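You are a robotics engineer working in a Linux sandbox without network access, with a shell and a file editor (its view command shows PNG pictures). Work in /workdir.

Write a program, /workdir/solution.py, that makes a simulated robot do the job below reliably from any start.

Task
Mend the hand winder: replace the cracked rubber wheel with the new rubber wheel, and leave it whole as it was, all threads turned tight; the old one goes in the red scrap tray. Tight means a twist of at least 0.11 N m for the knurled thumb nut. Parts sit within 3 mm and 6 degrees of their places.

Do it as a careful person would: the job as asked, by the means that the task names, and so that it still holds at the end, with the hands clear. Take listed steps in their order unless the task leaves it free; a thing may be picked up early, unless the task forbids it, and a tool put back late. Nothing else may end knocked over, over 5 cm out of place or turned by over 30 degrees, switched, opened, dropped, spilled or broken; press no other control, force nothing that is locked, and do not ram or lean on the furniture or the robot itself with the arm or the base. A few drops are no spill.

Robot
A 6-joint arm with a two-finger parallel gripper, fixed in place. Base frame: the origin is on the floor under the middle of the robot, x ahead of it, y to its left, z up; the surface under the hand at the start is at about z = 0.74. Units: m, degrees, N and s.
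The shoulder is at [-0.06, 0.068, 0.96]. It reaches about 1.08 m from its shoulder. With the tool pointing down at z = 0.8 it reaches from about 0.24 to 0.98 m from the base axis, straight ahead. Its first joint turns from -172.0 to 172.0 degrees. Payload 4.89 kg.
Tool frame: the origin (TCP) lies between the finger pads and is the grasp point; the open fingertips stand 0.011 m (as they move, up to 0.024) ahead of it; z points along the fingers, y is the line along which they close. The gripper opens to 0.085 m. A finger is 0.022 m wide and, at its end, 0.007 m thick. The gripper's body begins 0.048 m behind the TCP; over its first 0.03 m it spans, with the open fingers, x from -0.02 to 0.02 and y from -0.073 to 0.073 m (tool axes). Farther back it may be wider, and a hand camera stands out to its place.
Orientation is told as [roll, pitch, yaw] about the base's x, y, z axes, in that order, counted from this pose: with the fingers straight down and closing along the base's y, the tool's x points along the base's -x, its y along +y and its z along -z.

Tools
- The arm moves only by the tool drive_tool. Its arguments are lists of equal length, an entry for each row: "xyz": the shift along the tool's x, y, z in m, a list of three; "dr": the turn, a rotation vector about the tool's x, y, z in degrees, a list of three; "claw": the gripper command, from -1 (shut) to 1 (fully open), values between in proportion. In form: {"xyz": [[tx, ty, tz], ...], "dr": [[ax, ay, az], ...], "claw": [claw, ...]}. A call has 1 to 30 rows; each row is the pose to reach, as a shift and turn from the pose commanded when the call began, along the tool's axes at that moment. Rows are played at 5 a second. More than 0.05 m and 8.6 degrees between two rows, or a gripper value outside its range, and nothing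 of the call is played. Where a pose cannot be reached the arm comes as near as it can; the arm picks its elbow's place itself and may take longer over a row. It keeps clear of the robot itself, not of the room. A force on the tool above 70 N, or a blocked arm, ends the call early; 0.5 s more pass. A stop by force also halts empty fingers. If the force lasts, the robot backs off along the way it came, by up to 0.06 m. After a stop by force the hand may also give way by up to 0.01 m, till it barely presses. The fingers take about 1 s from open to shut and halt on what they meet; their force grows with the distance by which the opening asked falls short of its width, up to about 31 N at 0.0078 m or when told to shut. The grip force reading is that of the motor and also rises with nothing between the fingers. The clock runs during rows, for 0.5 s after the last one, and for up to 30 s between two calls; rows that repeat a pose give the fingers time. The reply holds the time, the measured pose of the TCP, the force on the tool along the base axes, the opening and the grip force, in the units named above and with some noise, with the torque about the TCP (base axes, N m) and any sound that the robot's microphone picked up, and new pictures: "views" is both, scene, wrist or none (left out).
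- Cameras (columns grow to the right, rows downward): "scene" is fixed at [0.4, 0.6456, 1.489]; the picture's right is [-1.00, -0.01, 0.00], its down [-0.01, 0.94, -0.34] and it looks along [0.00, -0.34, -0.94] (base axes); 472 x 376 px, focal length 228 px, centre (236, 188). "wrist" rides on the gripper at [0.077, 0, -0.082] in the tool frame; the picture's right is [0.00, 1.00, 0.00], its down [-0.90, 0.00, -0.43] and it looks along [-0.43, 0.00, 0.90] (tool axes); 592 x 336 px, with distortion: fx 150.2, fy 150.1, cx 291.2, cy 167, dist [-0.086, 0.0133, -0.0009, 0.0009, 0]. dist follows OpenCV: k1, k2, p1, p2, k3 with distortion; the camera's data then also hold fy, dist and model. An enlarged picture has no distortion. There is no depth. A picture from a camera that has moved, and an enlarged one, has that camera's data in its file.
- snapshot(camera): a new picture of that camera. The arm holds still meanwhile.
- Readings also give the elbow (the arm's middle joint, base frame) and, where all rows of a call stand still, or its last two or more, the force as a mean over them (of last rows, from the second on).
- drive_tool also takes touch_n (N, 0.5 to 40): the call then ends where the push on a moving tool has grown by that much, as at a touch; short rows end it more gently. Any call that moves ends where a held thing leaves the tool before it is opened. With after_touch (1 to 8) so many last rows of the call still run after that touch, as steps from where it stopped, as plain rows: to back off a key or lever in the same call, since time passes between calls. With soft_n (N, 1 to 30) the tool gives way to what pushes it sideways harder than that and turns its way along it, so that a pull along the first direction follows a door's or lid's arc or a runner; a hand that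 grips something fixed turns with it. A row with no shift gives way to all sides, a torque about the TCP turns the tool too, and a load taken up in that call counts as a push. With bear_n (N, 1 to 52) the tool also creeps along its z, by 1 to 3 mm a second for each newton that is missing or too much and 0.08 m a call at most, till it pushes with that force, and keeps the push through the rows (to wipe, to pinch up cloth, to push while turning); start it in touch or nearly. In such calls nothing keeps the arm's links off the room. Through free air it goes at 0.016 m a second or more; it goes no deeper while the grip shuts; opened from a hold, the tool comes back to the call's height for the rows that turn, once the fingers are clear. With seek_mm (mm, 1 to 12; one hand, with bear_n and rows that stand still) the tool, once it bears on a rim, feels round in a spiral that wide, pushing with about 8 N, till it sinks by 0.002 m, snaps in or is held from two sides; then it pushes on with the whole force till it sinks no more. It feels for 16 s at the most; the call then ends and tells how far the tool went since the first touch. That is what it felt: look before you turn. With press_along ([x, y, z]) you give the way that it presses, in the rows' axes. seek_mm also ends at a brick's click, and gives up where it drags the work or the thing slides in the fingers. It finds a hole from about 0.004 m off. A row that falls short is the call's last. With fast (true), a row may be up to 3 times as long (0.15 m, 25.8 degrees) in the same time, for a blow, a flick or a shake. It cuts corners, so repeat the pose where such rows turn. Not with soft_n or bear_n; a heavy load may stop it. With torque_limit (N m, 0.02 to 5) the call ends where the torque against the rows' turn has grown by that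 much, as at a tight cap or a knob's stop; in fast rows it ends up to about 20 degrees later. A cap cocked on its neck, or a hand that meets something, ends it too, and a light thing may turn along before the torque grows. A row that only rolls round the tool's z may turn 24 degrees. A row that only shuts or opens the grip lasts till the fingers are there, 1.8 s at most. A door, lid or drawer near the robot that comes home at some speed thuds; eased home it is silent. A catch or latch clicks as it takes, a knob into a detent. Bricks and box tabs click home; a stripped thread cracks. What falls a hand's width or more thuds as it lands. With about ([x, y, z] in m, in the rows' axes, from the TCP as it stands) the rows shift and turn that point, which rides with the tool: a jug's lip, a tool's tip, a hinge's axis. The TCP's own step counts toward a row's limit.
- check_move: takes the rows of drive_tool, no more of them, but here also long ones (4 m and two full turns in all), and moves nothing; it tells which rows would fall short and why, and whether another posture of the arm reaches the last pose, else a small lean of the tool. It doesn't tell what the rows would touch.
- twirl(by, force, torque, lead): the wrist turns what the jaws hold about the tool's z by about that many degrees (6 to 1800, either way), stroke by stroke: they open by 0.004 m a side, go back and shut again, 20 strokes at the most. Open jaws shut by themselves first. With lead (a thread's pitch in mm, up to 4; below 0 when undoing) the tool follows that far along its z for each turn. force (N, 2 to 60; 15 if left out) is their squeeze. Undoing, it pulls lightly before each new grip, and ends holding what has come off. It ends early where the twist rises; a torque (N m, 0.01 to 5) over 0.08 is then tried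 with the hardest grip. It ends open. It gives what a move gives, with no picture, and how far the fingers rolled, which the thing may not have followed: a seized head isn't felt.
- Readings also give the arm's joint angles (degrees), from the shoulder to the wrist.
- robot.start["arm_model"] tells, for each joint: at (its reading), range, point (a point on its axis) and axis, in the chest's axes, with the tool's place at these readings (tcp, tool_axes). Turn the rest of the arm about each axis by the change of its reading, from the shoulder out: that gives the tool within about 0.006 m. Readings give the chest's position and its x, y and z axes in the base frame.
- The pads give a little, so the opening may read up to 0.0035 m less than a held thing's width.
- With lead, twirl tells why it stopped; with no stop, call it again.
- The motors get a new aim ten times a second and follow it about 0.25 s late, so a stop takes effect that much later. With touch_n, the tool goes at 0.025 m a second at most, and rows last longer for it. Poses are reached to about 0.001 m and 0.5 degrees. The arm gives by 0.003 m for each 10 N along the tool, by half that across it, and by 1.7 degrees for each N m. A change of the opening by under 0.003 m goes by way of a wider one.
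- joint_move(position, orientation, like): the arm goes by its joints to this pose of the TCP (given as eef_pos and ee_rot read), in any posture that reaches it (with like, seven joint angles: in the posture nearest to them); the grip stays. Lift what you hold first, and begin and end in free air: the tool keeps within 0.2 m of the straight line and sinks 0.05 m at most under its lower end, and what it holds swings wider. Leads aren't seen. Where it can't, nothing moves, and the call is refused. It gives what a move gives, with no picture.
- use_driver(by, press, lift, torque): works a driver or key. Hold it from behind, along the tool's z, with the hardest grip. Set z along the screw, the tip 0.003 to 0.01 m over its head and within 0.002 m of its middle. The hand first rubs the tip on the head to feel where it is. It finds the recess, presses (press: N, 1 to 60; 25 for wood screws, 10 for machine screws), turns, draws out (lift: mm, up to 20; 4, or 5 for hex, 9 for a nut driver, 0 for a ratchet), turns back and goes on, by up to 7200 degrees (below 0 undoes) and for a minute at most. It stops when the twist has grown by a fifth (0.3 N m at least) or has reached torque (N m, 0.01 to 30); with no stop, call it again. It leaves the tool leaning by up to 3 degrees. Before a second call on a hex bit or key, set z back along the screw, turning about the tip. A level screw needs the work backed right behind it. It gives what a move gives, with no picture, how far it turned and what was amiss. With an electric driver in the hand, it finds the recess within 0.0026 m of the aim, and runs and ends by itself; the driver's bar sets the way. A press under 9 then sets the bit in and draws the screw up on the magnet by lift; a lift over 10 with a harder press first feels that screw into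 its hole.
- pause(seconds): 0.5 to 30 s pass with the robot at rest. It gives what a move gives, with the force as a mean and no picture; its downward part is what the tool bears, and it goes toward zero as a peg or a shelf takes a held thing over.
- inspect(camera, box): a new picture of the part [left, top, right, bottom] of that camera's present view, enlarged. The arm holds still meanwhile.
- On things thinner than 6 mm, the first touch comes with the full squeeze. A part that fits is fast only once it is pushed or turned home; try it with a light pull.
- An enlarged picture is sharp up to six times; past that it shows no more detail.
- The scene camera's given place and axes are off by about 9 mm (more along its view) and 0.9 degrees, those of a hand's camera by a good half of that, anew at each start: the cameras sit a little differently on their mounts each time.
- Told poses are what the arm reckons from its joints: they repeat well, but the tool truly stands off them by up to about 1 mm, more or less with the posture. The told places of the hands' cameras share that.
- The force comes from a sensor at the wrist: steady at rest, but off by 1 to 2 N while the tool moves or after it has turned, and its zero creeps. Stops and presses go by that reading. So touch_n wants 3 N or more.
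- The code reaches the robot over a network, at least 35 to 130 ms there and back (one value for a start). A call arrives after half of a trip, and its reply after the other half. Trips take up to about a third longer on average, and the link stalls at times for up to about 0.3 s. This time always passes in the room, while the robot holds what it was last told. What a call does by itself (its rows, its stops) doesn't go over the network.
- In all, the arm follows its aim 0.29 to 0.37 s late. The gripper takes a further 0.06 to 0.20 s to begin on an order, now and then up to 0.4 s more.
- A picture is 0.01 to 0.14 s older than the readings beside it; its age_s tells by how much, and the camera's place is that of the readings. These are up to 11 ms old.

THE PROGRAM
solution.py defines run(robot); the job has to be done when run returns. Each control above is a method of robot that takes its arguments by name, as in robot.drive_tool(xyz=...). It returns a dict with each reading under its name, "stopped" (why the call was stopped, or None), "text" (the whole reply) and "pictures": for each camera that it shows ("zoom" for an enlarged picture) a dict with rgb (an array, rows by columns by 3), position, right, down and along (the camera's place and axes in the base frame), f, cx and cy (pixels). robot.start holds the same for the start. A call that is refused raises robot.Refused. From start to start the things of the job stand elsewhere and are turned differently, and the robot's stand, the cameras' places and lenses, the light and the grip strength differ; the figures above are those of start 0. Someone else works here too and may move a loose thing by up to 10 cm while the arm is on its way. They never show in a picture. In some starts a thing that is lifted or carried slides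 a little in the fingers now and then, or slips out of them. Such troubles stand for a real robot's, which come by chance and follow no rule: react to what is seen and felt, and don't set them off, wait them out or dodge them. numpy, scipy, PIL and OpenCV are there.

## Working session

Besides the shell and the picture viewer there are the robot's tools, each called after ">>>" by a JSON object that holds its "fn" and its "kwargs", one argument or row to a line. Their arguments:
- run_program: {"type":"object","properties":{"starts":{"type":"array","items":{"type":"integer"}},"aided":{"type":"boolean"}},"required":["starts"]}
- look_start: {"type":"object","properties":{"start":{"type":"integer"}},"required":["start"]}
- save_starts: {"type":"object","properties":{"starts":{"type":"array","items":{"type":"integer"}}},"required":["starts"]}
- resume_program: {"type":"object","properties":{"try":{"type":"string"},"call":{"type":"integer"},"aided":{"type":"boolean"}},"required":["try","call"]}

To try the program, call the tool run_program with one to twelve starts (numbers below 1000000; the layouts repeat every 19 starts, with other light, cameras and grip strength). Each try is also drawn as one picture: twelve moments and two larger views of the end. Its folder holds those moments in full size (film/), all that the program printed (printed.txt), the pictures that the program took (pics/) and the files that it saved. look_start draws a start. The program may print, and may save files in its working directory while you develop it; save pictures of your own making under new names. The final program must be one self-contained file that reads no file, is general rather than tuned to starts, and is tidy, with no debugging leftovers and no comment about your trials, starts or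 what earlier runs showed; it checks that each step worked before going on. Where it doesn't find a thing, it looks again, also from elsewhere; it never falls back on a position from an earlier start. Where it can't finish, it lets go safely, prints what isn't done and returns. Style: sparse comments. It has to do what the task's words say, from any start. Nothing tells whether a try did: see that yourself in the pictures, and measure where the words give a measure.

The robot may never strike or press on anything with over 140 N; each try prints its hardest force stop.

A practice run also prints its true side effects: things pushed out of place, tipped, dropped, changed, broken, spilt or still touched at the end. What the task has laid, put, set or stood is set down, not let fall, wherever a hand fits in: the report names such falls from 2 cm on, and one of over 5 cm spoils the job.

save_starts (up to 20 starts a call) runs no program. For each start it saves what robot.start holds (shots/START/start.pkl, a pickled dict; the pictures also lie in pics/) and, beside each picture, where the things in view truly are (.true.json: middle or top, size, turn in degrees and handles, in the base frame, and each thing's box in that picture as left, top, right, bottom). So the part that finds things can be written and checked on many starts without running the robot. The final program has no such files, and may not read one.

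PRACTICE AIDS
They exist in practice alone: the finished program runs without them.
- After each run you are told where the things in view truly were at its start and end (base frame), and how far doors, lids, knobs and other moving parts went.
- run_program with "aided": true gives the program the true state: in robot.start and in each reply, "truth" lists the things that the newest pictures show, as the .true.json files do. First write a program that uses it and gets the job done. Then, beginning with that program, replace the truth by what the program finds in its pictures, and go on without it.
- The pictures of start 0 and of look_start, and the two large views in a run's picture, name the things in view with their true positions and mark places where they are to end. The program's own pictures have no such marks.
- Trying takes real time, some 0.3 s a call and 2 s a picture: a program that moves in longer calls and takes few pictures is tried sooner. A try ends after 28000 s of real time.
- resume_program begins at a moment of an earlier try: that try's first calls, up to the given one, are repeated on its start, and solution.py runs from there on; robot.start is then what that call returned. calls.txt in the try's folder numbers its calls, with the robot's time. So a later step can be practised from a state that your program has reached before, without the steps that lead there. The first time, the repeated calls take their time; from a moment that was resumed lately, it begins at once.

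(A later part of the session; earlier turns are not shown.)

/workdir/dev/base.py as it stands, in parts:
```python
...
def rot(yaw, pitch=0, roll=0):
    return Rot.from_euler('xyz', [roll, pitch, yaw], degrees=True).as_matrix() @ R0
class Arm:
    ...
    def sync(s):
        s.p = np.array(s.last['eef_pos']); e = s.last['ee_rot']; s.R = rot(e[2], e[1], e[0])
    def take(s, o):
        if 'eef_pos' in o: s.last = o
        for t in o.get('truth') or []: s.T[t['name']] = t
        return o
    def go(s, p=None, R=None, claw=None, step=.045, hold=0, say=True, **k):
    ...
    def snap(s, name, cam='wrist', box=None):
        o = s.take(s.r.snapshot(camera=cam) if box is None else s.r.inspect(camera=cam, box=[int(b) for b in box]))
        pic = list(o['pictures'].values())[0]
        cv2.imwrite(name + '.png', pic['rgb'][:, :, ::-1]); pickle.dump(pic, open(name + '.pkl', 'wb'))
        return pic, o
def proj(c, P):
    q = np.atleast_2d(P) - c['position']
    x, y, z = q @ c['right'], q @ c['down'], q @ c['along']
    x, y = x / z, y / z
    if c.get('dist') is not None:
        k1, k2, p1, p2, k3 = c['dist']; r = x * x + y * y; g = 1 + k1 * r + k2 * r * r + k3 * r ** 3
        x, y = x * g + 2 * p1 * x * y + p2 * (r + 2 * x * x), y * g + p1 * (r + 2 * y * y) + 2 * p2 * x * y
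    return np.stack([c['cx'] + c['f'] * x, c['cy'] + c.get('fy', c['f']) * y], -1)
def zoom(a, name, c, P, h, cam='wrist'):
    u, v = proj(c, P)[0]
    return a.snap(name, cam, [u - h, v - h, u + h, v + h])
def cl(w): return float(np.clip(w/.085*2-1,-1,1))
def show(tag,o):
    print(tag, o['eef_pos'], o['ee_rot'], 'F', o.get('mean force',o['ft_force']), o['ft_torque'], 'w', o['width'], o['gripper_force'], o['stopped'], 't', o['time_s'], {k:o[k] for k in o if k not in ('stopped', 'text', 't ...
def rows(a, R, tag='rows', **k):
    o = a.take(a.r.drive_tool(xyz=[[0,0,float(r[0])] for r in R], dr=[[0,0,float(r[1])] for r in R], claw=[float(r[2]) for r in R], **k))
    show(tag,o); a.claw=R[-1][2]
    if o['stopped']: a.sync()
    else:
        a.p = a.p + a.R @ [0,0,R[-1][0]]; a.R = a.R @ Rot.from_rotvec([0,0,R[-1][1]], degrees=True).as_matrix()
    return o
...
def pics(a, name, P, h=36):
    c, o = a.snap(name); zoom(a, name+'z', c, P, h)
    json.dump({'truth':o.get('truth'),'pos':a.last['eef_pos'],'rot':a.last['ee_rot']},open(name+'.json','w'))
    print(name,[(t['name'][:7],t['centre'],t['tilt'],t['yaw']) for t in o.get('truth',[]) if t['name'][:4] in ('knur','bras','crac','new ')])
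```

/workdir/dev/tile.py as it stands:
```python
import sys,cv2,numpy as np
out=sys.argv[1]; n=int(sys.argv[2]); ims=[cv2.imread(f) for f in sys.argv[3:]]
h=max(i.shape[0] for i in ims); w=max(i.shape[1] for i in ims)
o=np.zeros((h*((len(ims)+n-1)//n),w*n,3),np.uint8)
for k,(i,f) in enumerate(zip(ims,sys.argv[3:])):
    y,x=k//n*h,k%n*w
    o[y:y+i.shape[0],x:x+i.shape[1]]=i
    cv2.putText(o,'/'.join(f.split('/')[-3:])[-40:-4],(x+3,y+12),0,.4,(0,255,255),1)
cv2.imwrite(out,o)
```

```bash
cd /workdir/runs/007_start4; grep -v -E '^(time_s|eef|ee_rot|ft_|mean|width|grip|joint|chest|elbow)' printed.txt | cut -c1-220 | head -62; python3 /workdir/dev/tile.py /workdir/v/a.png 3 newtablez.png new1z.png new2z.png ins0.0025z.png newinz.png newonz.png bobseekz.png bobonz.png nutinz.png
```

```text
go [0.459 0.42  0.83 ] -> [0.4593, 0.4196, 0.8306] [-0.2, 0.0, 0.5] F [0.8, -0.3, -0.2] [0.05, 0.13, -0.03] w 0.0464 0.1 None t 220.2
newtable [('new rub', [0.459, 0.42, 0.746], 0, -160.0), ('brass b', [0.49, 0.52, 0.746], 0, 90.0), ('cracked', [0.664, 0.483, 0.75], 0, 1.0)]
go [0.459  0.42   0.7655] -> [0.4589, 0.4198, 0.7655] [-0.2, 0.0, 0.0] F [0.0, 0.3, -0.1] [-0.03, 0.01, -0.01] w 0.0464 0.2 None t 222.0
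shut [0.4589, 0.4198, 0.7656] [-0.2, 0.0, 0.0] F [0.12, 0.22, -0.27] [-0.01, 0.02, 0.0] w 0.03 41.4 None t 223.7 {}
new1 [('new rub', [0.459, 0.42, 0.746], 0, -160.0), ('brass b', [0.49, 0.52, 0.746], 0, 90.0)]
go [0.459 0.42  0.83 ] -> [0.4589, 0.4197, 0.8303] [-0.2, 0.0, 0.0] F [0.2, -0.4, -0.7] [0.06, 0.03, -0.03] w 0.03 41.6 None t 225.1
go [0.534 0.617 0.83 ] -> [0.5335, 0.6171, 0.8293] [-0.2, 0.0, 0.0] F [0.2, -0.5, -0.6] [0.07, 0.02, -0.02] w 0.03 41.5 None t 227.3
new2 [('new rub', [0.534, 0.617, 0.81], 0, -160.0), ('brass b', [0.49, 0.52, 0.746], 0, 90.0), ('knurled', [0.56, 0.52, 0.747], 0, -87.0)]
go [0.5365 0.617  0.822 ] -> [0.5357, 0.6173, 0.8205] [-0.2, 0.0, 0.0] F [0.3, -0.3, -0.4] [0.04, 0.05, 0.0] w 0.03 42.2 None t 228.9
go [0.5365 0.617  0.808 ] -> [0.5359, 0.6173, 0.8177] [-0.2, 0.0, 0.0] F [0.1, 0.4, 0.6] [-0.02, 0.0, -0.01] w 0.03 41.6 stopped in row 8: the force on the tool changed by as much as was asked; the commanded pose now lie
ins0.0025 [('new rub', [0.536, 0.617, 0.798], 0, -160.0), ('brass b', [0.49, 0.52, 0.746], 0, 90.0), ('knurled', [0.56, 0.52, 0.747], 0, -87.0)]
go [0.5365 0.617  0.825 ] -> [0.5368, 0.6162, 0.8247] [-0.2, 0.0, 0.0] F [-0.2, 0.3, -0.5] [-0.05, -0.04, -0.03] w 0.03 41.9 None t 232.3
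go [0.5358 0.617  0.822 ] -> [0.536, 0.6173, 0.8212] [-0.2, 0.0, 0.0] F [0.2, -0.2, -0.1] [0.05, 0.02, -0.02] w 0.0296 42.1 None t 233.6
go [0.5358 0.617  0.808 ] -> [0.5362, 0.6171, 0.8177] [-0.2, 0.0, 0.0] F [0.3, 0.2, 0.2] [0.02, 0.03, 0.01] w 0.0296 41.6 stopped in row 9: the force on the tool changed by as much as was asked; the commanded pose now li
ins0.0018 [('new rub', [0.537, 0.617, 0.798], 0, -160.0), ('brass b', [0.49, 0.52, 0.746], 0, 90.0), ('knurled', [0.56, 0.52, 0.747], 0, -87.0)]
go [0.5358 0.617  0.825 ] -> [0.535, 0.617, 0.8249] [-0.2, 0.0, 0.0] F [0.2, -0.5, -0.9] [0.08, 0.04, -0.01] w 0.0296 41.6 None t 237.1
go [0.5352 0.617  0.822 ] -> [0.5349, 0.6169, 0.8214] [-0.2, 0.0, 0.0] F [0.0, 0.6, -0.3] [-0.09, 0.01, 0.01] w 0.0296 41.8 None t 238.4
go [0.5352 0.617  0.808 ] -> [0.5351, 0.6172, 0.817] [-0.2, 0.1, 0.0] F [-0.6, -0.6, 0.5] [0.08, -0.03, 0.01] w 0.0296 42.0 stopped in row 10: the force on the tool changed by as much as was asked; the commanded pose now
ins0.0012 [('new rub', [0.536, 0.617, 0.797], 0, -160.0), ('brass b', [0.49, 0.52, 0.746], 0, 90.0), ('knurled', [0.56, 0.52, 0.747], 0, -87.0)]
go [0.5352 0.617  0.825 ] -> [0.5351, 0.6159, 0.8253] [-0.2, 0.0, 0.0] F [-0.2, -0.3, -0.7] [0.04, -0.03, -0.01] w 0.0296 41.4 None t 242.1
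go [0.534 0.617 0.822] -> [0.534, 0.6159, 0.8222] [-0.2, 0.0, 0.0] F [-0.3, -0.3, -0.3] [0.05, -0.04, 0.0] w 0.0296 41.2 None t 243.4
go [0.534 0.617 0.776] -> [0.534, 0.6168, 0.8058] [-0.2, 0.0, 0.0] F [0.3, -0.1, -0.6] [0.01, 0.04, -0.01] w 0.0296 42.2 stopped in row 12: the force on the tool changed by as much as was asked; the commanded pose now li
newin [('new rub', [0.535, 0.617, 0.786], 0, -160.0), ('brass b', [0.49, 0.52, 0.746], 0, 90.0), ('knurled', [0.56, 0.52, 0.747], 0, -87.0)]
go [0.534  0.6168 0.8058] -> [0.5341, 0.6168, 0.8057] [-0.2, 0.0, 0.0] F [0.2, -0.1, -0.2] [0.02, 0.02, -0.01] w 0.0416 0.0 None t 247.7
go [0.534 0.617 0.83 ] -> [0.534, 0.6169, 0.8297] [-0.2, 0.0, 0.0] F [0.2, 0.1, -0.4] [-0.03, 0.03, -0.01] w 0.0416 0.1 None t 249.1
newon [('new rub', [0.534, 0.617, 0.763], 0, -163.0), ('brass b', [0.49, 0.52, 0.746], 0, 90.0), ('knurled', [0.56, 0.52, 0.747], 0, -87.0)]
go [0.49 0.52 0.83] -> [0.4897, 0.5196, 0.8305] [0.0, 0.0, 0.0] F [-0.4, 0.1, -0.2] [-0.04, -0.03, 0.0] w 0.0416 0.1 None t 250.7
go [0.49   0.52   0.7655] -> [0.4898, 0.5194, 0.7659] [-0.2, 0.0, 0.0] F [0.3, 0.3, 0.2] [-0.05, 0.05, 0.01] w 0.0416 0.2 None t 252.2
shut [0.4898, 0.5194, 0.766] [-0.2, 0.0, 0.0] F [0.1, 0.19, 0.14] [-0.02, 0.02, 0.01] w 0.0248 42.3 None t 254.1 {}
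go [0.49 0.52 0.83] -> [0.49, 0.5195, 0.8302] [-0.2, 0.1, 0.0] F [0.1, 0.1, -0.1] [-0.02, 0.01, -0.02] w 0.0248 41.9 None t 255.3
go [0.537 0.617 0.83 ] -> [0.5367, 0.6165, 0.8298] [-0.2, 0.0, 0.0] F [0.5, -0.3, -0.4] [0.03, 0.06, 0.0] w 0.0248 41.8 None t 257.0
go [0.537 0.617 0.82 ] -> [0.5367, 0.6165, 0.8194] [-0.2, 0.0, 0.0] F [0.3, 0.1, -0.1] [-0.02, 0.03, 0.0] w 0.0248 41.9 None t 258.4
seek [0.5338, 0.6169, 0.7947] [-0.1, -0.1, 0.0] F [-0.2, 0.04, 3.81] [0.05, 0.01, 0.0] w 0.0248 41.9 stopped in row 3: it sank and bears again, or is held from two sides; the commanded pose is now the measured one t 265.
the tool went since the first touch: [-0.0029, 0.0002, -0.023]
stopped in row 3: it sank and bears again, or is held from two sides; the commanded pose is now the measured one
bobseek [('new rub', [0.534, 0.617, 0.763], 0, -163.0), ('brass b', [0.534, 0.617, 0.775], 0, 90.0), ('knurled', [0.56, 0.52, 0.747], 0, -87.0)]
go [0.534 0.617 0.79 ] -> [0.5338, 0.6169, 0.7947] [-0.1, -0.1, 0.0] F [0.2, 0.2, 0.0] [0.02, 0.0, -0.01] w 0.0248 42.3 stopped in row 3: the force on the tool changed by as much as was asked; the commanded pose now lies
bobin [('new rub', [0.534, 0.617, 0.763], 0, -163.0), ('brass b', [0.534, 0.617, 0.775], 0, 90.0), ('knurled', [0.56, 0.52, 0.747], 0, -87.0)]
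go [0.5338 0.6169 0.7947] -> [0.5338, 0.6169, 0.7947] [-0.1, -0.1, 0.0] F [0.1, -0.1, 0.2] [0.03, 0.02, 0.0] w 0.0404 0.0 None t 268.4
go [0.534 0.617 0.83 ] -> [0.5343, 0.6166, 0.8302] [-0.1, -0.1, 0.0] F [-0.2, 0.2, -0.2] [-0.02, -0.02, -0.02] w 0.0404 0.1 None t 269.8
bobon [('new rub', [0.534, 0.617, 0.763], 0, -163.0), ('brass b', [0.534, 0.617, 0.775], 0, 90.0), ('knurled', [0.56, 0.52, 0.747], 0, -87.0)]
go [0.56 0.52 0.83] -> [0.5562, 0.5394, 0.83] [-0.5, 0.0, -138.8] F [-3.8, 3.8, -4.7] [-0.38, -0.7, -0.01] w 0.0404 0.0 None t 274.6
go [0.56   0.52   0.7675] -> [0.5571, 0.5373, 0.7761] [0.7, -0.2, -138.9] F [-5.1, -4.4, 16.1] [-1.0, -0.87, -0.05] w 0.042 5.4 None t 276.1
shut [0.5565, 0.5411, 0.779] [-0.1, 0.2, -138.5] F [-6.19, 1.39, 18.87] [-0.6, -0.63, -0.04] w 0.0172 5.6 None t 278.1 {}
go [0.56 0.52 0.83] -> [0.5552, 0.5398, 0.8034] [-0.3, 0.1, -138.5] F [-3.6, 3.4, -4.2] [-0.34, -0.69, -0.01] w 0.0208 0.0 stopped in row 2: the held thing left the tool; the commanded pose is now the measured one t 279.
go [0.534 0.617 0.83 ] -> [0.5514, 0.5574, 0.8094] [-0.8, 0.1, -137.5] F [-3.9, 3.0, -4.7] [-0.25, -0.74, -0.02] w 0.0176 0.0 None t 280.2
go [0.534 0.617 0.822] -> [0.5516, 0.5573, 0.8016] [-0.8, 0.1, -137.5] F [-3.7, 3.6, -3.9] [-0.35, -0.71, 0.0] w 0.0176 0.1 None t 281.6
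go [0.534 0.617 0.808] -> [0.5513, 0.5572, 0.7882] [-0.8, 0.1, -137.5] F [-0.3, 0.0, -0.4] [0.0, -0.03, 0.0] w 0.0176 0.1 None t 285.1
nutin [('new rub', [0.534, 0.617, 0.763], 0, -163.0), ('brass b', [0.534, 0.617, 0.775], 0, 90.0), ('knurled', [0.551, 0.533, 0.747], 0, -86.0), ('cracked', [0.664, 0.483, 0.75], 0, 1.0)]
press [0.5514, 0.5573, 0.7864] [-0.8, 0.1, -137.5] F [-0.17, 0.15, -0.11] [-0.06, -0.07, 0.0] w 0.0176 0.0 None t 286.7 {}
stroke0 [0.5525, 0.5571, 0.7866] [-0.8, 0.1, -137.5] F [0.4, -0.2, -0.4] [0.03, 0.06, -0.01] w 0.0176 0.0 None t 287.6 {'out of reach, approached as far as the arm can': 'row 1 (row 1: joint 6 at its end (1 is at the sho
pull [0.5524, 0.5574, 0.7896] [-0.8, 0.1, -137.5] F [0.02, -0.06, -0.4] [0.01, 0.02, -0.01] w 0.0176 0.0 None t 288.9 {}
t0 [('new rub', [0.534, 0.617, 0.763], 0, -163.0), ('brass b', [0.534, 0.617, 0.775], 0, 90.0), ('knurled', [0.551, 0.533, 0.747], 0, -86.0), ('cracked', [0.664, 0.483, 0.75], 0, 1.0)]
unpull [0.5522, 0.5572, 0.7863] [-0.8, 0.1, -137.5] F [0.04, -0.04, -0.27] [0.01, -0.04, -0.01] w 0.0176 0.1 None t 290.6 {}
back [0.5521, 0.5568, 0.7863] [0.7, -0.3, 42.7] F [5.7, -5.1, 5.64] [0.53, 1.07, 0.0] w 0.0176 0.1 None t 295.3 {}
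stroke1 [0.5521, 0.5567, 0.7863] [-1.0, 0.3, -137.2] F [-5.38, 5.06, -6.28] [-0.52, -0.99, -0.02] w 0.018 0.0 None t 298.3 {}
pull [0.5524, 0.5567, 0.7894] [-1.0, 0.3, -137.2] F [-5.44, 4.74, -6.3] [-0.45, -1.0, -0.02] w 0.018 0.1 None t 299.6 {}
t1 [('new rub', [0.534, 0.617, 0.763], 0, -163.0), ('brass b', [0.534, 0.617, 0.775], 0, 90.0), ('knurled', [0.551, 0.533, 0.747], 0, -86.0), ('cracked', [0.664, 0.483, 0.75], 0, 1.0)]
unpull [0.5523, 0.5568, 0.7862] [-1.0, 0.3, -137.2] F [-5.71, 4.78, -6.18] [-0.45, -1.05, -0.01] w 0.018 0.1 None t 301.2 {}
back [0.5524, 0.5568, 0.7854] [0.8, -0.1, 42.8] F [0.54, 0.24, -0.24] [-0.03, 0.08, 0.0] w 0.0176 0.1 None t 305.9 {}
stroke2 [0.5523, 0.5568, 0.7853] [-1.0, 0.2, -137.5] F [-6.07, 4.76, -5.65] [-0.42, -1.13, -0.01] w 0.018 0.1 None t 308.8 {}
back [0.552, 0.5568, 0.7852] [0.9, -0.4, 42.5] F [-0.06, 0.02, -0.03] [0.0, -0.02, 0.0] w 0.018 0.2 None t 313.6 {}
```

View /workdir/v/a.png

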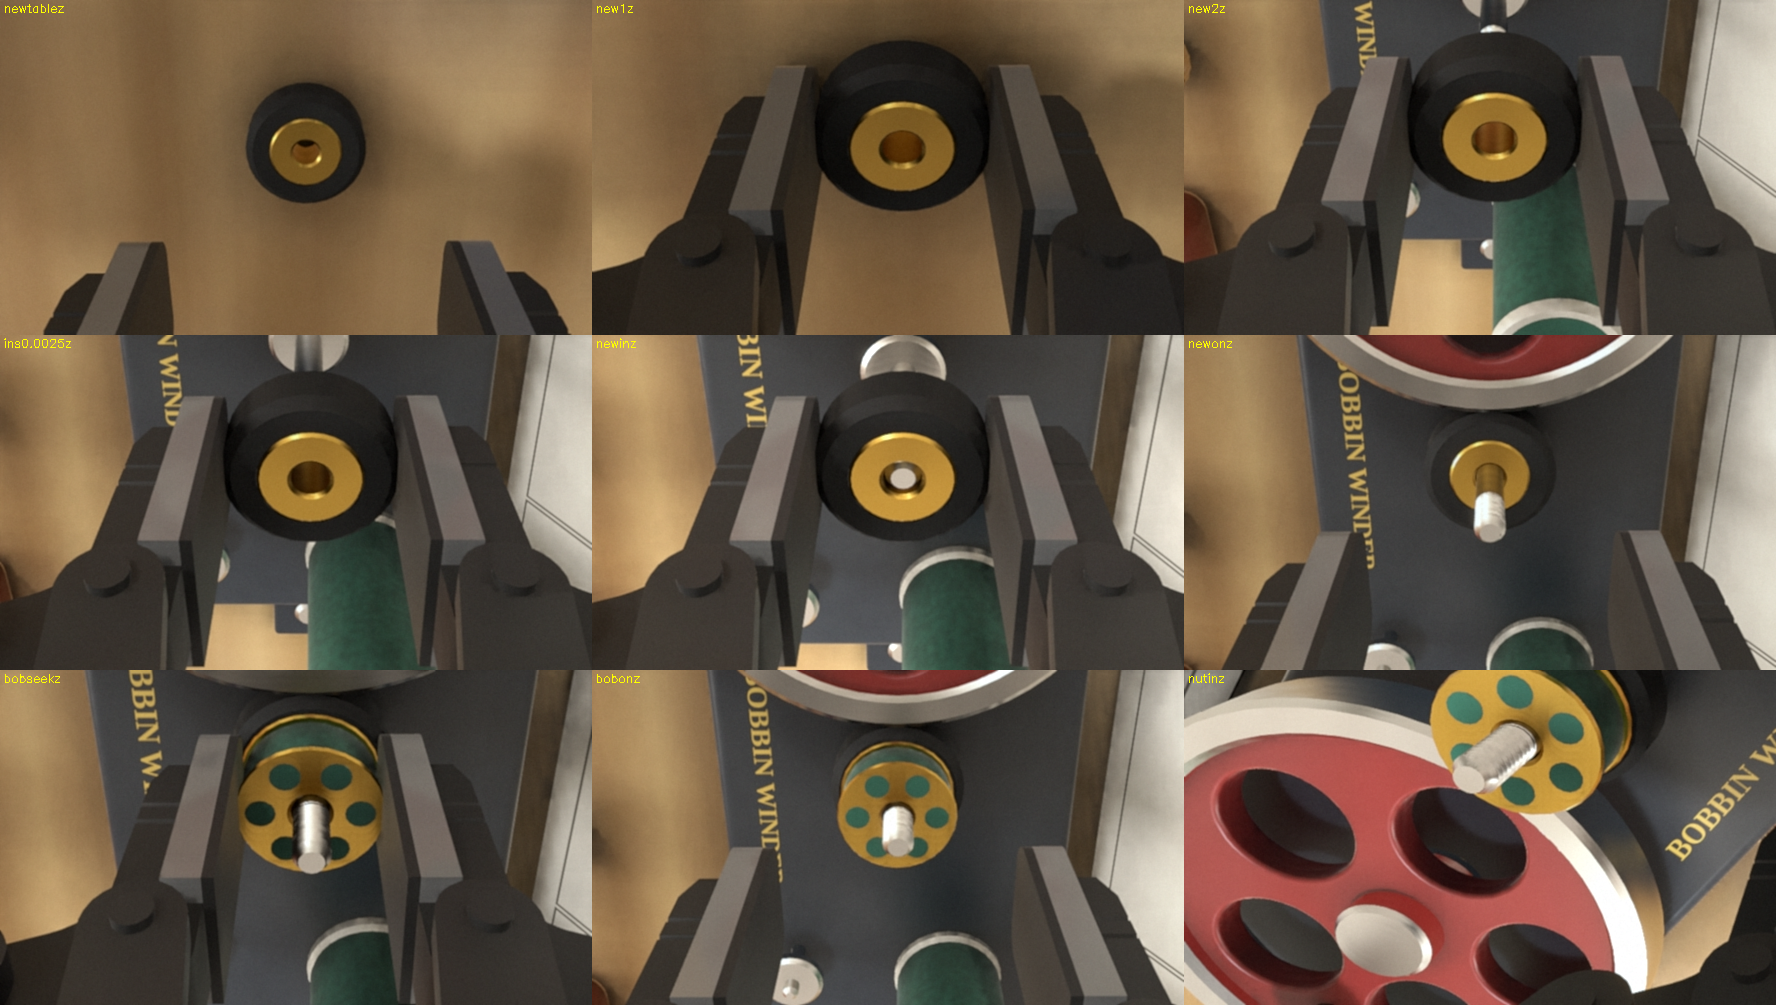

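```bash
cd /workdir; grep -n -E ' 2(69|70|74)\.' runs/007_start4/calls.txt; head -3 runs/007_start4/calls.txt; grep stroke0 runs/007_start4/printed.txt; cat dev/base.py > solution.py; cat >> solution.py <<'EOF'
def run(robot):
    a = Arm(robot)
    N = np.array([0.534, 0.617, 0.])
    Z = lambda z: np.array([0,0,z])
    A=np.array([.56,.52,0]); B=np.array([.49,.52,0]); W=np.array([.459,.42,0])
    a.go(A+Z(.83),rot(90),claw=cl(.04))
    a.go(A+Z(.83),rot(180)); a.go(A+Z(.7675),hold=2); OP, SH = cl(.034), cl(.018); rows(a, [(0,0,SH)]*3, 'shut')
    a.go(A+Z(.83)); a.go(N+Z(.83),hold=2); a.go(N+Z(.822),hold=2)
    rows(a, [(0,0,SH)]*3, 'seek', bear_n=5, seek_mm=3); a.sync(); print(a.last['text']); pics(a,'nutin',a.p-Z(.013))
    for k in range(16):
        o=rows(a, [(0,22.5*(i+1),SH) for i in range(8)]+[(0,180,SH)]*3, f'stroke{k}', torque_limit=.08)
        if o['stopped']: break
        if k<2 or k==8:
            rows(a, [(-.004,0,SH)]*3,'pull'); pics(a,f't{k}',N+Z(.8)); rows(a, [(.004,0,SH)]*3,'unpull')
        rows(a, [(0,0,OP),(.0005,0,OP)]+[(.0005,-22.5*(i+1),OP) for i in range(8)]+[(.0005,-180,OP)]+[(.0005,-180,SH)]*3, 'back')
    pics(a,'tight0',N+Z(.796))
    for i in range(12):
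        o=rows(a, [(0,4,SH)]*3,'more')
        if abs(o['ft_torque'][2])>.2: break
    pics(a,'tight1',N+Z(.796))
    rows(a, [(0,0,OP)]*3,'open'); rows(a, [(0,0,SH)]*3,'shut')
    for i in range(10): rows(a, [(0,-4,SH)]*3,'undo')
    rows(a, [(0,0,OP)]*3,'open')
    o=a.take(robot.twirl(by=180,force=25,torque=.18,lead=1)); a.sync(); show('twirl',o); pics(a,'tight2',N+Z(.796))
    rows(a, [(0,0,SH)]*3,'shut')
    for i in range(2): rows(a, [(0,-2,SH)]*3,'undo')
    rows(a, [(0,0,OP)]*3,'open')
    a.go(N+Z(.85))
EOF
```

```text
192:192 269.8 s drive_tool
193:193 269.9 s snapshot
194:194 270.0 s inspect
195:195 274.6 s drive_tool
1 3.1 s drive_tool
2 6.7 s drive_tool
3 6.8 s snapshot
stroke0 [0.5525, 0.5571, 0.7866] [-0.8, 0.1, -137.5] F [0.4, -0.2, -0.4] [0.03, 0.06, -0.01] w 0.0176 0.0 None t 287.6 {'out of reach, approached as far as the arm can': 'row 1 (row 1: joint 6 at its end (1 is at the shoulder); short by 0.001 m and 22.0 degrees)'}
```

>>> {"fn": "resume_program", "kwargs": {
  "try": "007_start4",
  "call": 192,
  "aided": true
}}

```text
start 4: the program ran to its end; ended at 446 s after 75 calls; force stops 0; side effects: none; picture: runs/008_start4/film.png
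truly, at the start (base frame, m): new rubber wheel middle [0.459, 0.42, 0.746], turned -160.0 degrees; brass bobbin middle [0.534, 0.617, 0.775], turned 0.0 degrees; knurled thumb nut middle [0.534, 0.617, 0.788], turned 0.0 degrees; cracked rubber wheel middle [0.534, 0.617, 0.763], turned 0.0 degrees; red scrap tray top [0.664, 0.482, 0.744], turned 180.0 degrees; red scrap tray middle [0.664, 0.482, 0.752], turned 0.0 degrees; blue spares tray middle [0.369, 0.482, 0.748], turned 0.0 degrees
truly, at the end (base frame, m): new rubber wheel middle [0.534, 0.617, 0.763], turned -163.0 degrees; brass bobbin middle [0.534, 0.617, 0.775], turned 90.0 degrees; knurled thumb nut middle [0.534, 0.617, 0.789], turned -81.0 degrees; cracked rubber wheel middle [0.664, 0.483, 0.75], turned 1.0 degrees; red scrap tray top [0.664, 0.482, 0.744], turned 180.0 degrees; winder reel middle [0.6, 0.631, 0.779], turned 180.0 degrees; winder crank middle [0.466, 0.617, 0.764], turned to 0.0 degrees (shut 0.0, open 360.0); winder leaflet middle [0.515, 0.767, 0.873], turned 0.0 degrees; red scrap tray middle [0.664, 0.482, 0.752], turned 0.0 degrees; blue spares tray middle [0.369, 0.482, 0.748], turned 0.0 degrees; green pattern dial middle [0.213, 0.535, 0.896], turned to -60.0 degrees (shut -60.0, open 60.0)
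truly, parts that move: winder crank turns from 0 (shut) to 360 (open) degrees: 0 at the start, 0 to 0 on the way, 0 at the end; green pattern dial turns from -60 (shut) to 60 (open) degrees: -60 at the start, -60 to -60 on the way, -60 at the end
None t 406.7 {}
shut [0.5343, 0.6167, 0.8081] [-0.1, -0.1, -6.6] F [-4.66, 4.45, -4.33] [-0.44, -0.88, 0.04] w 0.026 41.4 None t 408.6 {}
undo [0.5343, 0.6167, 0.8081] [-0.1, -0.1, -3.1] F [-5.06, 4.28, -4.41] [-0.43, -0.92, -0.18] w 0.026 41.6 None t 410.0 {}
undo [0.5343, 0.6167, 0.8081] [-0.1, -0.1, 1.0] F [-4.62, 4.19, -4.39] [-0.38, -0.81, -0.19] w 0.026 41.9 None t 411.3 {}
undo [0.5343, 0.6167, 0.8081] [-0.1, -0.1, 5.0] F [-4.36, 4.28, -4.3] [-0.43, -0.81, -0.13] w 0.026 41.5 None t 412.7 {}
undo [0.5343, 0.6167, 0.8081] [-0.1, -0.1, 9.1] F [-4.33, 4.19, -3.96] [-0.41, -0.83, -0.1] w 0.026 41.5 None t 414.0 {}
undo [0.5343, 0.6168, 0.8082] [-0.1, -0.1, 13.1] F [-4.0, 3.62, -4.1] [-0.34, -0.72, -0.09] w 0.026 41.5 None t 415.3 {}
undo [0.5343, 0.6168, 0.8082] [-0.1, -0.1, 17.1] F [-3.73, 3.7, -3.45] [-0.37, -0.7, -0.05] w 0.026 41.7 None t 416.7 {}
undo [0.5343, 0.6168, 0.8082] [-0.1, -0.1, 21.2] F [-3.71, 3.42, -3.47] [-0.31, -0.7, -0.02] w 0.026 42.0 None t 418.0 {}
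undo [0.5343, 0.6168, 0.8082] [-0.1, -0.1, 25.0] F [-3.72, 3.48, -3.3] [-0.33, -0.67, -0.01] w 0.026 41.6 None t 419.4 {}
undo [0.5343, 0.6168, 0.8082] [-0.1, -0.1, 29.2] F [-3.24, 3.25, -3.31] [-0.33, -0.61, -0.01] w 0.026 41.4 None t 420.7 {}
undo [0.5343, 0.6168, 0.8082] [-0.1, -0.1, 33.2] F [-3.28, 3.32, -3.03] [-0.32, -0.6, -0.02] w 0.026 41.3 None t 422.1 {}
open [0.5343, 0.6168, 0.8082] [-0.1, -0.1, 33.2] F [-3.27, 3.37, -3.0] [-0.37, -0.61, 0.0] w 0.0336 0.0 None t 423.6 {}
twirl [0.5347, 0.6174, 0.8084] [-0.1, -0.1, 51.7] F [-2.21, 2.56, -2.73] [-0.25, -0.4, 0.01] w 0.0388 0.1 the twist at the wrist rose to the torque asked for t 438.3 {'fingers rolled': 28.0, 'strokes': 2}
tight2 [('new rub', [0.534, 0.617, 0.763], 0, -163.0), ('brass b', [0.534, 0.617, 0.775], 0, 90.0), ('knurled', [0.534, 0.617, 0.789], 0, -85.0), ('cracked', [0.664, 0.483, 0.75], 0, 1.0)]
shut [0.5347, 0.6174, 0.8085] [-0.1, -0.1, 51.7] F [-2.19, 2.63, -2.61] [-0.27, -0.42, 0.01] w 0.0264 42.0 None t 440.5 {}
undo [0.5347, 0.6174, 0.8085] [-0.1, -0.1, 53.0] F [-2.61, 2.72, -2.34] [-0.26, -0.46, -0.2] w 0.0264 42.4 None t 441.9 {}
undo [0.5347, 0.6174, 0.8085] [-0.1, -0.1, 55.4] F [-2.73, 2.51, -2.53] [-0.23, -0.46, -0.19] w 0.0264 42.3 None t 443.2 {}
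open [0.5347, 0.6174, 0.8085] [-0.1, -0.1, 55.4] F [-2.53, 2.38, -2.55] [-0.25, -0.47, 0.01] w 0.0336 0.1 None t 444.8 {}
go [0.534 0.617 0.85 ] -> [0.5336, 0.6173, 0.8493] [-0.1, -0.1, 55.4] F [-2.5, 2.1, -1.9] [-0.21, -0.45, -0.01] w 0.0336 0.0 None t 445.7
```

```bash
cd /workdir/runs/008_start4; grep -v -E '^(time_s|eef|ee_rot|ft_|mean|width|grip|joint|chest|elbow)' printed.txt | sed -E "s/\('(new rub|brass b|cracked)'[^)]*\),? ?//g" | cut -c1-230 | head -56; python3 /workdir/dev/tile.py /workdir/v/a.png 3 nutinz.png t0z.png t8z.png tight0z.png tight1z.png tight2z.png
```

```text
go [0.56 0.52 0.83] -> [0.5599, 0.5201, 0.8293] [0.2, 0.0, 89.9] F [3.2, -2.1, 3.2] [0.17, 0.61, -0.02] w 0.0404 0.0 None t 272.9
go [0.56 0.52 0.83] -> [0.5602, 0.5202, 0.8293] [0.1, -0.2, -179.8] F [4.6, -3.4, 4.2] [0.3, 0.86, -0.02] w 0.0404 0.1 None t 276.1
go [0.56   0.52   0.7675] -> [0.5602, 0.5203, 0.767] [0.1, -0.2, -179.9] F [4.1, -3.6, 4.4] [0.35, 0.79, 0.0] w 0.0404 0.1 None t 277.6
shut [0.5602, 0.5204, 0.7672] [0.1, -0.2, -179.9] F [4.24, -3.7, 4.4] [0.37, 0.8, 0.0] w 0.0264 41.9 None t 279.6 {}
go [0.56 0.52 0.83] -> [0.5602, 0.5201, 0.8295] [0.1, -0.2, -179.9] F [4.5, -3.4, 4.2] [0.32, 0.83, -0.03] w 0.0264 41.2 None t 280.7
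go [0.534 0.617 0.83 ] -> [0.5334, 0.6169, 0.83] [-0.2, -0.1, -179.9] F [4.4, -3.6, 4.0] [0.33, 0.83, -0.01] w 0.0264 41.7 None t 282.5
go [0.534 0.617 0.822] -> [0.5334, 0.6169, 0.8212] [-0.2, -0.1, -179.9] F [4.3, -3.7, 4.7] [0.35, 0.81, -0.01] w 0.0264 42.3 None t 283.8
seek [0.534, 0.6169, 0.8141] [-0.2, 0.0, 180.0] F [4.5, -3.72, 8.33] [0.34, 0.86, -0.01] w 0.0264 41.8 stopped in row 3: it sank and bears again, or is held from two sides; the commanded pose is now the measured one t 292.2 {'the 
the tool went since the first touch: [0.0, 0.0, -0.0001]
stopped in row 3: it sank and bears again, or is held from two sides; the commanded pose is now the measured one
nutin [('knurled', [0.534, 0.617, 0.795], 0, -87.0), ]
stroke0 [0.5344, 0.6169, 0.8136] [0.1, 0.1, 0.1] F [-4.57, 3.32, -4.91] [-0.35, -0.86, -0.03] w 0.0264 42.4 None t 295.8 {}
pull [0.5344, 0.6169, 0.8136] [0.1, 0.1, 0.1] F [-3.71, 4.36, -14.03] [-0.3, -0.85, -0.03] w 0.0264 41.7 None t 297.1 {}
t0 [('knurled', [0.534, 0.617, 0.794], 0, 94.0)]
unpull [0.5344, 0.6169, 0.8136] [0.1, 0.1, 0.1] F [-5.68, 2.38, -8.14] [-0.42, -0.81, -0.03] w 0.0264 42.1 None t 298.7 {}
back [0.5339, 0.6168, 0.8135] [-0.1, 0.0, -179.9] F [0.02, 0.19, -0.34] [-0.05, -0.03, -0.03] w 0.0264 42.0 None t 303.7 {}
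stroke1 [0.5349, 0.6169, 0.8131] [0.0, -0.2, -0.2] F [-1.38, 3.56, -4.53] [-0.26, -0.91, 0.02] w 0.0264 41.8 None t 307.0 {}
pull [0.5349, 0.6169, 0.8131] [0.0, -0.2, -0.3] F [0.47, 5.12, -12.4] [-0.2, -0.93, 0.01] w 0.0264 42.1 None t 308.3 {}
t1 [('knurled', [0.534, 0.617, 0.794], 0, -86.0)]
unpull [0.5349, 0.6169, 0.8131] [0.0, -0.2, -0.4] F [-0.72, 4.01, -4.68] [-0.24, -0.93, -0.03] w 0.0264 41.4 None t 309.9 {}
back [0.5347, 0.6168, 0.8131] [-0.2, -0.2, -180.0] F [0.05, -0.69, 0.28] [0.03, 0.04, -0.02] w 0.0264 42.6 None t 314.9 {}
stroke2 [0.5345, 0.6169, 0.8126] [0.0, -0.2, -0.1] F [-4.79, 3.9, -4.46] [-0.36, -0.84, -0.01] w 0.0264 42.7 None t 318.6 {}
back [0.5347, 0.6169, 0.813] [0.1, -0.1, -179.8] F [-0.14, 0.04, 0.02] [-0.02, 0.0, -0.02] w 0.0264 42.4 None t 323.3 {}
stroke3 [0.5341, 0.6167, 0.8126] [0.0, 0.0, -0.1] F [-4.89, 3.86, -4.5] [-0.38, -0.86, -0.02] w 0.0264 41.9 None t 326.7 {}
back [0.5344, 0.6168, 0.8119] [-0.2, -0.1, -179.8] F [-0.62, 0.56, 0.01] [-0.11, -0.07, -0.02] w 0.0264 41.9 None t 332.1 {}
stroke4 [0.5346, 0.6169, 0.8114] [-0.1, -0.1, 0.1] F [-4.07, 3.14, -4.68] [-0.27, -0.78, -0.03] w 0.0264 42.0 None t 336.3 {}
back [0.5347, 0.6169, 0.8128] [0.1, -0.1, -179.8] F [0.26, -0.77, 0.5] [0.07, 0.04, -0.03] w 0.0264 42.2 None t 342.4 {}
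stroke5 [0.5342, 0.6167, 0.8123] [0.2, -0.1, -0.1] F [-3.77, 4.04, -1.48] [-0.3, -0.79, 0.01] w 0.0264 41.8 None t 345.3 {}
back [0.5347, 0.6168, 0.8114] [0.1, 0.0, -179.8] F [-0.06, -0.58, -0.26] [0.01, -0.01, -0.01] w 0.0264 41.8 None t 349.8 {}
stroke6 [0.5341, 0.6168, 0.811] [0.0, 0.0, 0.1] F [-4.44, 4.2, -4.22] [-0.34, -0.8, -0.03] w 0.0264 42.3 None t 352.8 {}
back [0.5343, 0.6168, 0.8106] [0.0, 0.0, 179.8] F [-0.25, 0.19, 0.36] [-0.17, -0.07, -0.02] w 0.0264 41.9 None t 357.3 {}
stroke7 [0.5344, 0.6169, 0.8102] [-0.1, 0.0, -0.1] F [-4.11, 3.38, -4.58] [-0.37, -0.79, -0.01] w 0.0264 41.8 None t 360.7 {}
back [0.5346, 0.6169, 0.8105] [0.1, 0.0, -179.8] F [0.65, -0.51, -0.52] [0.1, 0.11, -0.03] w 0.0264 41.6 None t 365.9 {}
stroke8 [0.5341, 0.6169, 0.81] [0.0, -0.1, 0.1] F [-4.99, 4.33, -4.33] [-0.39, -0.87, -0.03] w 0.0264 42.4 None t 369.6 {}
pull [0.5341, 0.6169, 0.81] [0.1, -0.1, 0.1] F [-4.0, 4.89, -13.52] [-0.32, -0.89, -0.03] w 0.0264 41.7 None t 370.9 {}
t8 [('knurled', [0.534, 0.617, 0.79], 0, 95.0)]
unpull [0.5341, 0.6169, 0.81] [0.1, -0.1, 0.1] F [-6.07, 2.52, -4.4] [-0.38, -0.84, -0.03] w 0.0264 42.4 None t 372.5 {}
back [0.5342, 0.6168, 0.8098] [-0.2, -0.2, -179.8] F [-0.26, 0.3, 0.15] [-0.1, -0.06, -0.03] w 0.0264 42.3 None t 377.1 {}
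stroke9 [0.5345, 0.6167, 0.809] [-0.1, -0.2, 0.1] F [-4.4, 3.06, -4.25] [-0.33, -0.81, -0.01] w 0.0264 42.1 None t 381.6 {}
back [0.5346, 0.6167, 0.8093] [0.0, 0.0, -179.9] F [0.84, -0.08, -0.12] [0.1, -0.05, 0.0] w 0.0264 41.9 None t 386.3 {}
stroke10 [0.534, 0.6167, 0.8088] [-0.1, 0.0, -0.1] F [-4.16, 4.39, -3.85] [-0.38, -0.79, -0.03] w 0.0264 41.9 None t 390.1 {}
back [0.5342, 0.6167, 0.8085] [-0.1, -0.1, -179.8] F [0.12, -0.02, 0.36] [0.0, 0.05, -0.02] w 0.0264 41.8 None t 394.8 {}
stroke11 [0.5344, 0.6167, 0.8081] [-0.1, -0.1, 12.5] F [-3.5, 4.0, -3.7] [-0.4, -0.67, -0.11] w 0.0264 42.3 stopped in row 9: the torque grew by the amount asked; the commanded pose is now the measured one t 397.6 {'stopped in row
tight0 [('knurled', [0.534, 0.617, 0.789], 0, -72.0), ]
more [0.5344, 0.6167, 0.8081] [0.0, -0.1, 9.4] F [-3.76, 3.47, -4.1] [-0.37, -0.73, 0.16] w 0.0264 41.7 None t 399.3 {}
more [0.5344, 0.6167, 0.808] [0.0, -0.1, 5.5] F [-4.25, 4.19, -4.33] [-0.47, -0.82, 0.16] w 0.0264 42.5 None t 400.7 {}
more [0.5344, 0.6167, 0.808] [0.0, -0.1, 1.6] F [-4.21, 3.94, -4.16] [-0.41, -0.83, 0.18] w 0.0264 41.8 None t 402.0 {}
more [0.5344, 0.6167, 0.808] [0.0, -0.1, -2.5] F [-4.3, 3.79, -4.54] [-0.4, -0.85, 0.14] w 0.0264 42.2 None t 403.3 {}
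more [0.5343, 0.6167, 0.808] [0.0, -0.1, -6.2] F [-4.52, 4.25, -4.68] [-0.46, -0.86, 0.27] w 0.026 42.5 None t 404.7 {}
tight1 [('knurled', [0.534, 0.617, 0.788], 0, -87.0)]
open [0.5343, 0.6167, 0.808] [-0.1, -0.1, -6.7] F [-4.7, 4.43, -4.62] [-0.43, -0.9, 0.01] w 0.0336 0.1 None t 406.7 {}
shut [0.5343, 0.6167, 0.8081] [-0.1, -0.1, -6.6] F [-4.66, 4.45, -4.33] [-0.44, -0.88, 0.04] w 0.026 41.4 None t 408.6 {}
undo [0.5343, 0.6167, 0.8081] [-0.1, -0.1, -3.1] F [-5.06, 4.28, -4.41] [-0.43, -0.92, -0.18] w 0.026 41.6 None t 410.0 {}
undo [0.5343, 0.6167, 0.8081] [-0.1, -0.1, 1.0] F [-4.62, 4.19, -4.39] [-0.38, -0.81, -0.19] w 0.026 41.9 None t 411.3 {}
undo [0.5343, 0.6167, 0.8081] [-0.1, -0.1, 5.0] F [-4.36, 4.28, -4.3] [-0.43, -0.81, -0.13] w 0.026 41.5 None t 412.7 {}
undo [0.5343, 0.6167, 0.8081] [-0.1, -0.1, 9.1] F [-4.33, 4.19, -3.96] [-0.41, -0.83, -0.1] w 0.026 41.5 None t 414.0 {}
```

View /workdir/v/a.png

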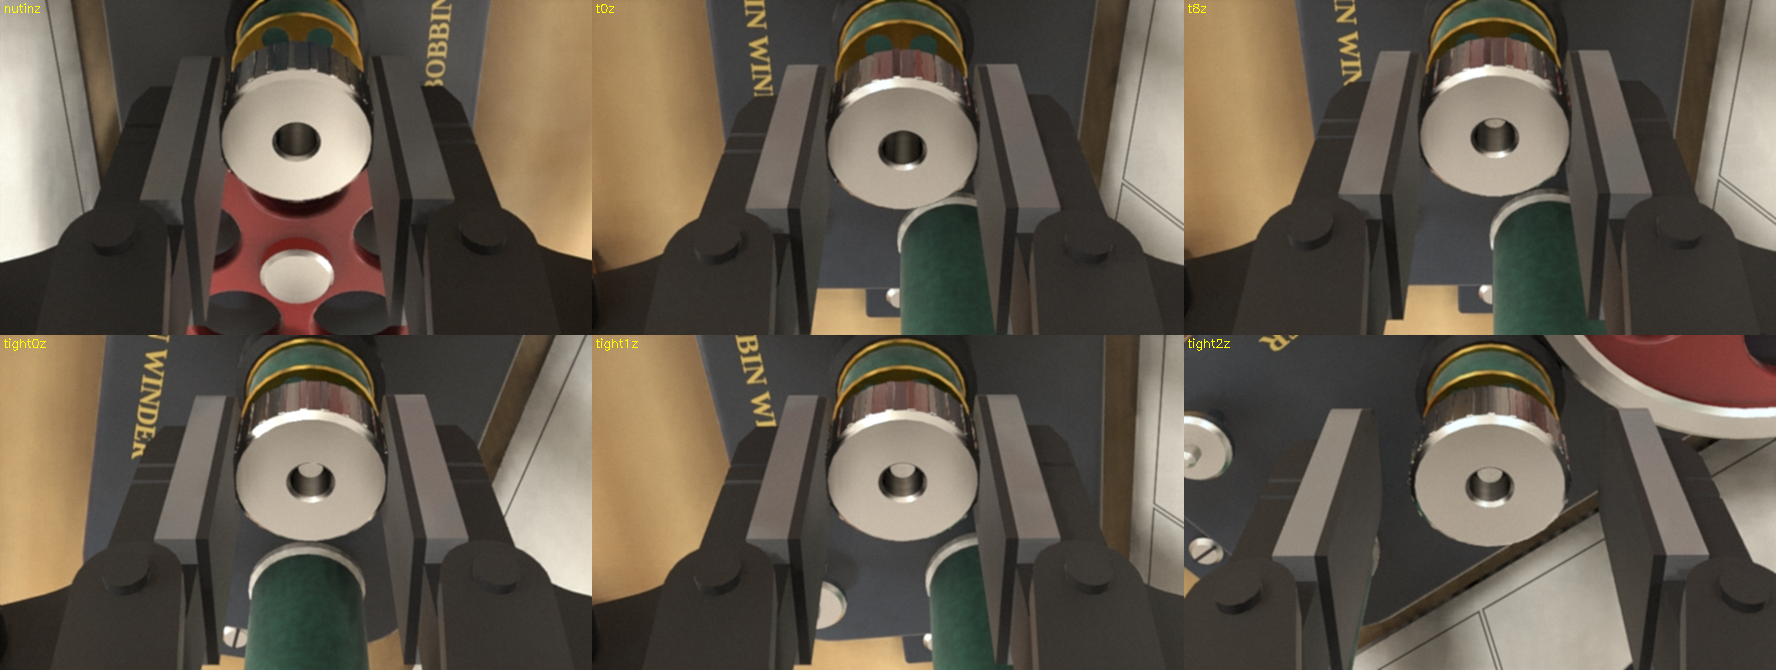

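```bash
cd /workdir; cat > dev/layouts.py <<'EOF'
import json,pickle,glob
def load():
    L={}
    for d in glob.glob('/workdir/shots/*'):
        s=int(d.split('/')[-1]); T=L.setdefault(s%19,{})
        for c in ['scene','wrist']:
            for t in json.load(open(f'{d}/pics/000_{c}.true.json'))['things']:
                T[t['name']]=t
    out={}
    for k,T in L.items():
        if 'knurled thumb nut' in T: n=T['knurled thumb nut']; N=n['centre'][:2]; y=n['yaw']
        else: c=T['green pattern dial']['centre']; N=[round(c[0]+.321,3),round(c[1]+.082,3)]; y=0
        r=T['red scrap tray']
        out[k]=dict(N=N,yaw=y,W=T['new rubber wheel']['centre'],T=r.get('centre',r.get('top'))[:2],Tyaw=r['yaw'])
    return out
EOF
python3 - <<'EOF'
import sys,pickle; sys.path.insert(0,'dev'); import layouts
L=layouts.load()
K={tuple(pickle.load(open(f'shots/{s}/start.pkl','rb'))['eef_pos']):L[s%19] for s in range(38)}
open('solution.py','w').write(open('dev/base.py').read()+f'K={K}\n'+'''
def run(robot):
    a = Arm(robot)
    k = min(K, key=lambda q: np.linalg.norm(np.array(q)-a.p)); L = K[k]; psi = L['yaw']
    M = Rot.from_euler('z', psi, degrees=True).as_matrix()
    P = lambda u, v, z: np.array([*L['N'], 0]) + M @ [u, v, z]
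    W = np.array(L['W'])
    zoom(a, 'sc', robot.start['pictures']['scene'], P(-.065,0,.77), 31, 'scene')
    a.go([*a.p[:2], max(a.p[2], 1.08)], claw=cl(.04))
    for i, (u, v) in enumerate([(-.3,-.16), (-.14,.02), (.04,-.16)]):
        a.go(P(u, v, 1.08), rot(psi+90), hold=1); c, o = a.snap(f'sv{i}')
        if i < 2: zoom(a, f'sv{i}z', c, W, 28)
    zoom(a, 'sv2z', c, P(-.03,0,.77), 50)
    zoom(a, 'hand', robot.start['pictures']['scene'], a.p+[0,0,.1], 60, 'scene') if 60<proj(robot.start['pictures']['scene'], a.p+[0,0,.1])[0][1]<316 and 60<proj(robot.start['pictures']['scene'], a.p+[0,0,.1])[0][0]<412 else 0
    for i,(yaw,z) in enumerate([(90,.93),(180,.85),(90,.85),(0,.85)]):
        a.go(P(0,0,z), rot(psi+yaw), hold=1); pics(a, f'cal{i}', P(0,0,.796), 28)
    json.dump(a.T, open('T.json','w'))
''')
EOF
```

```text
(no output)
```

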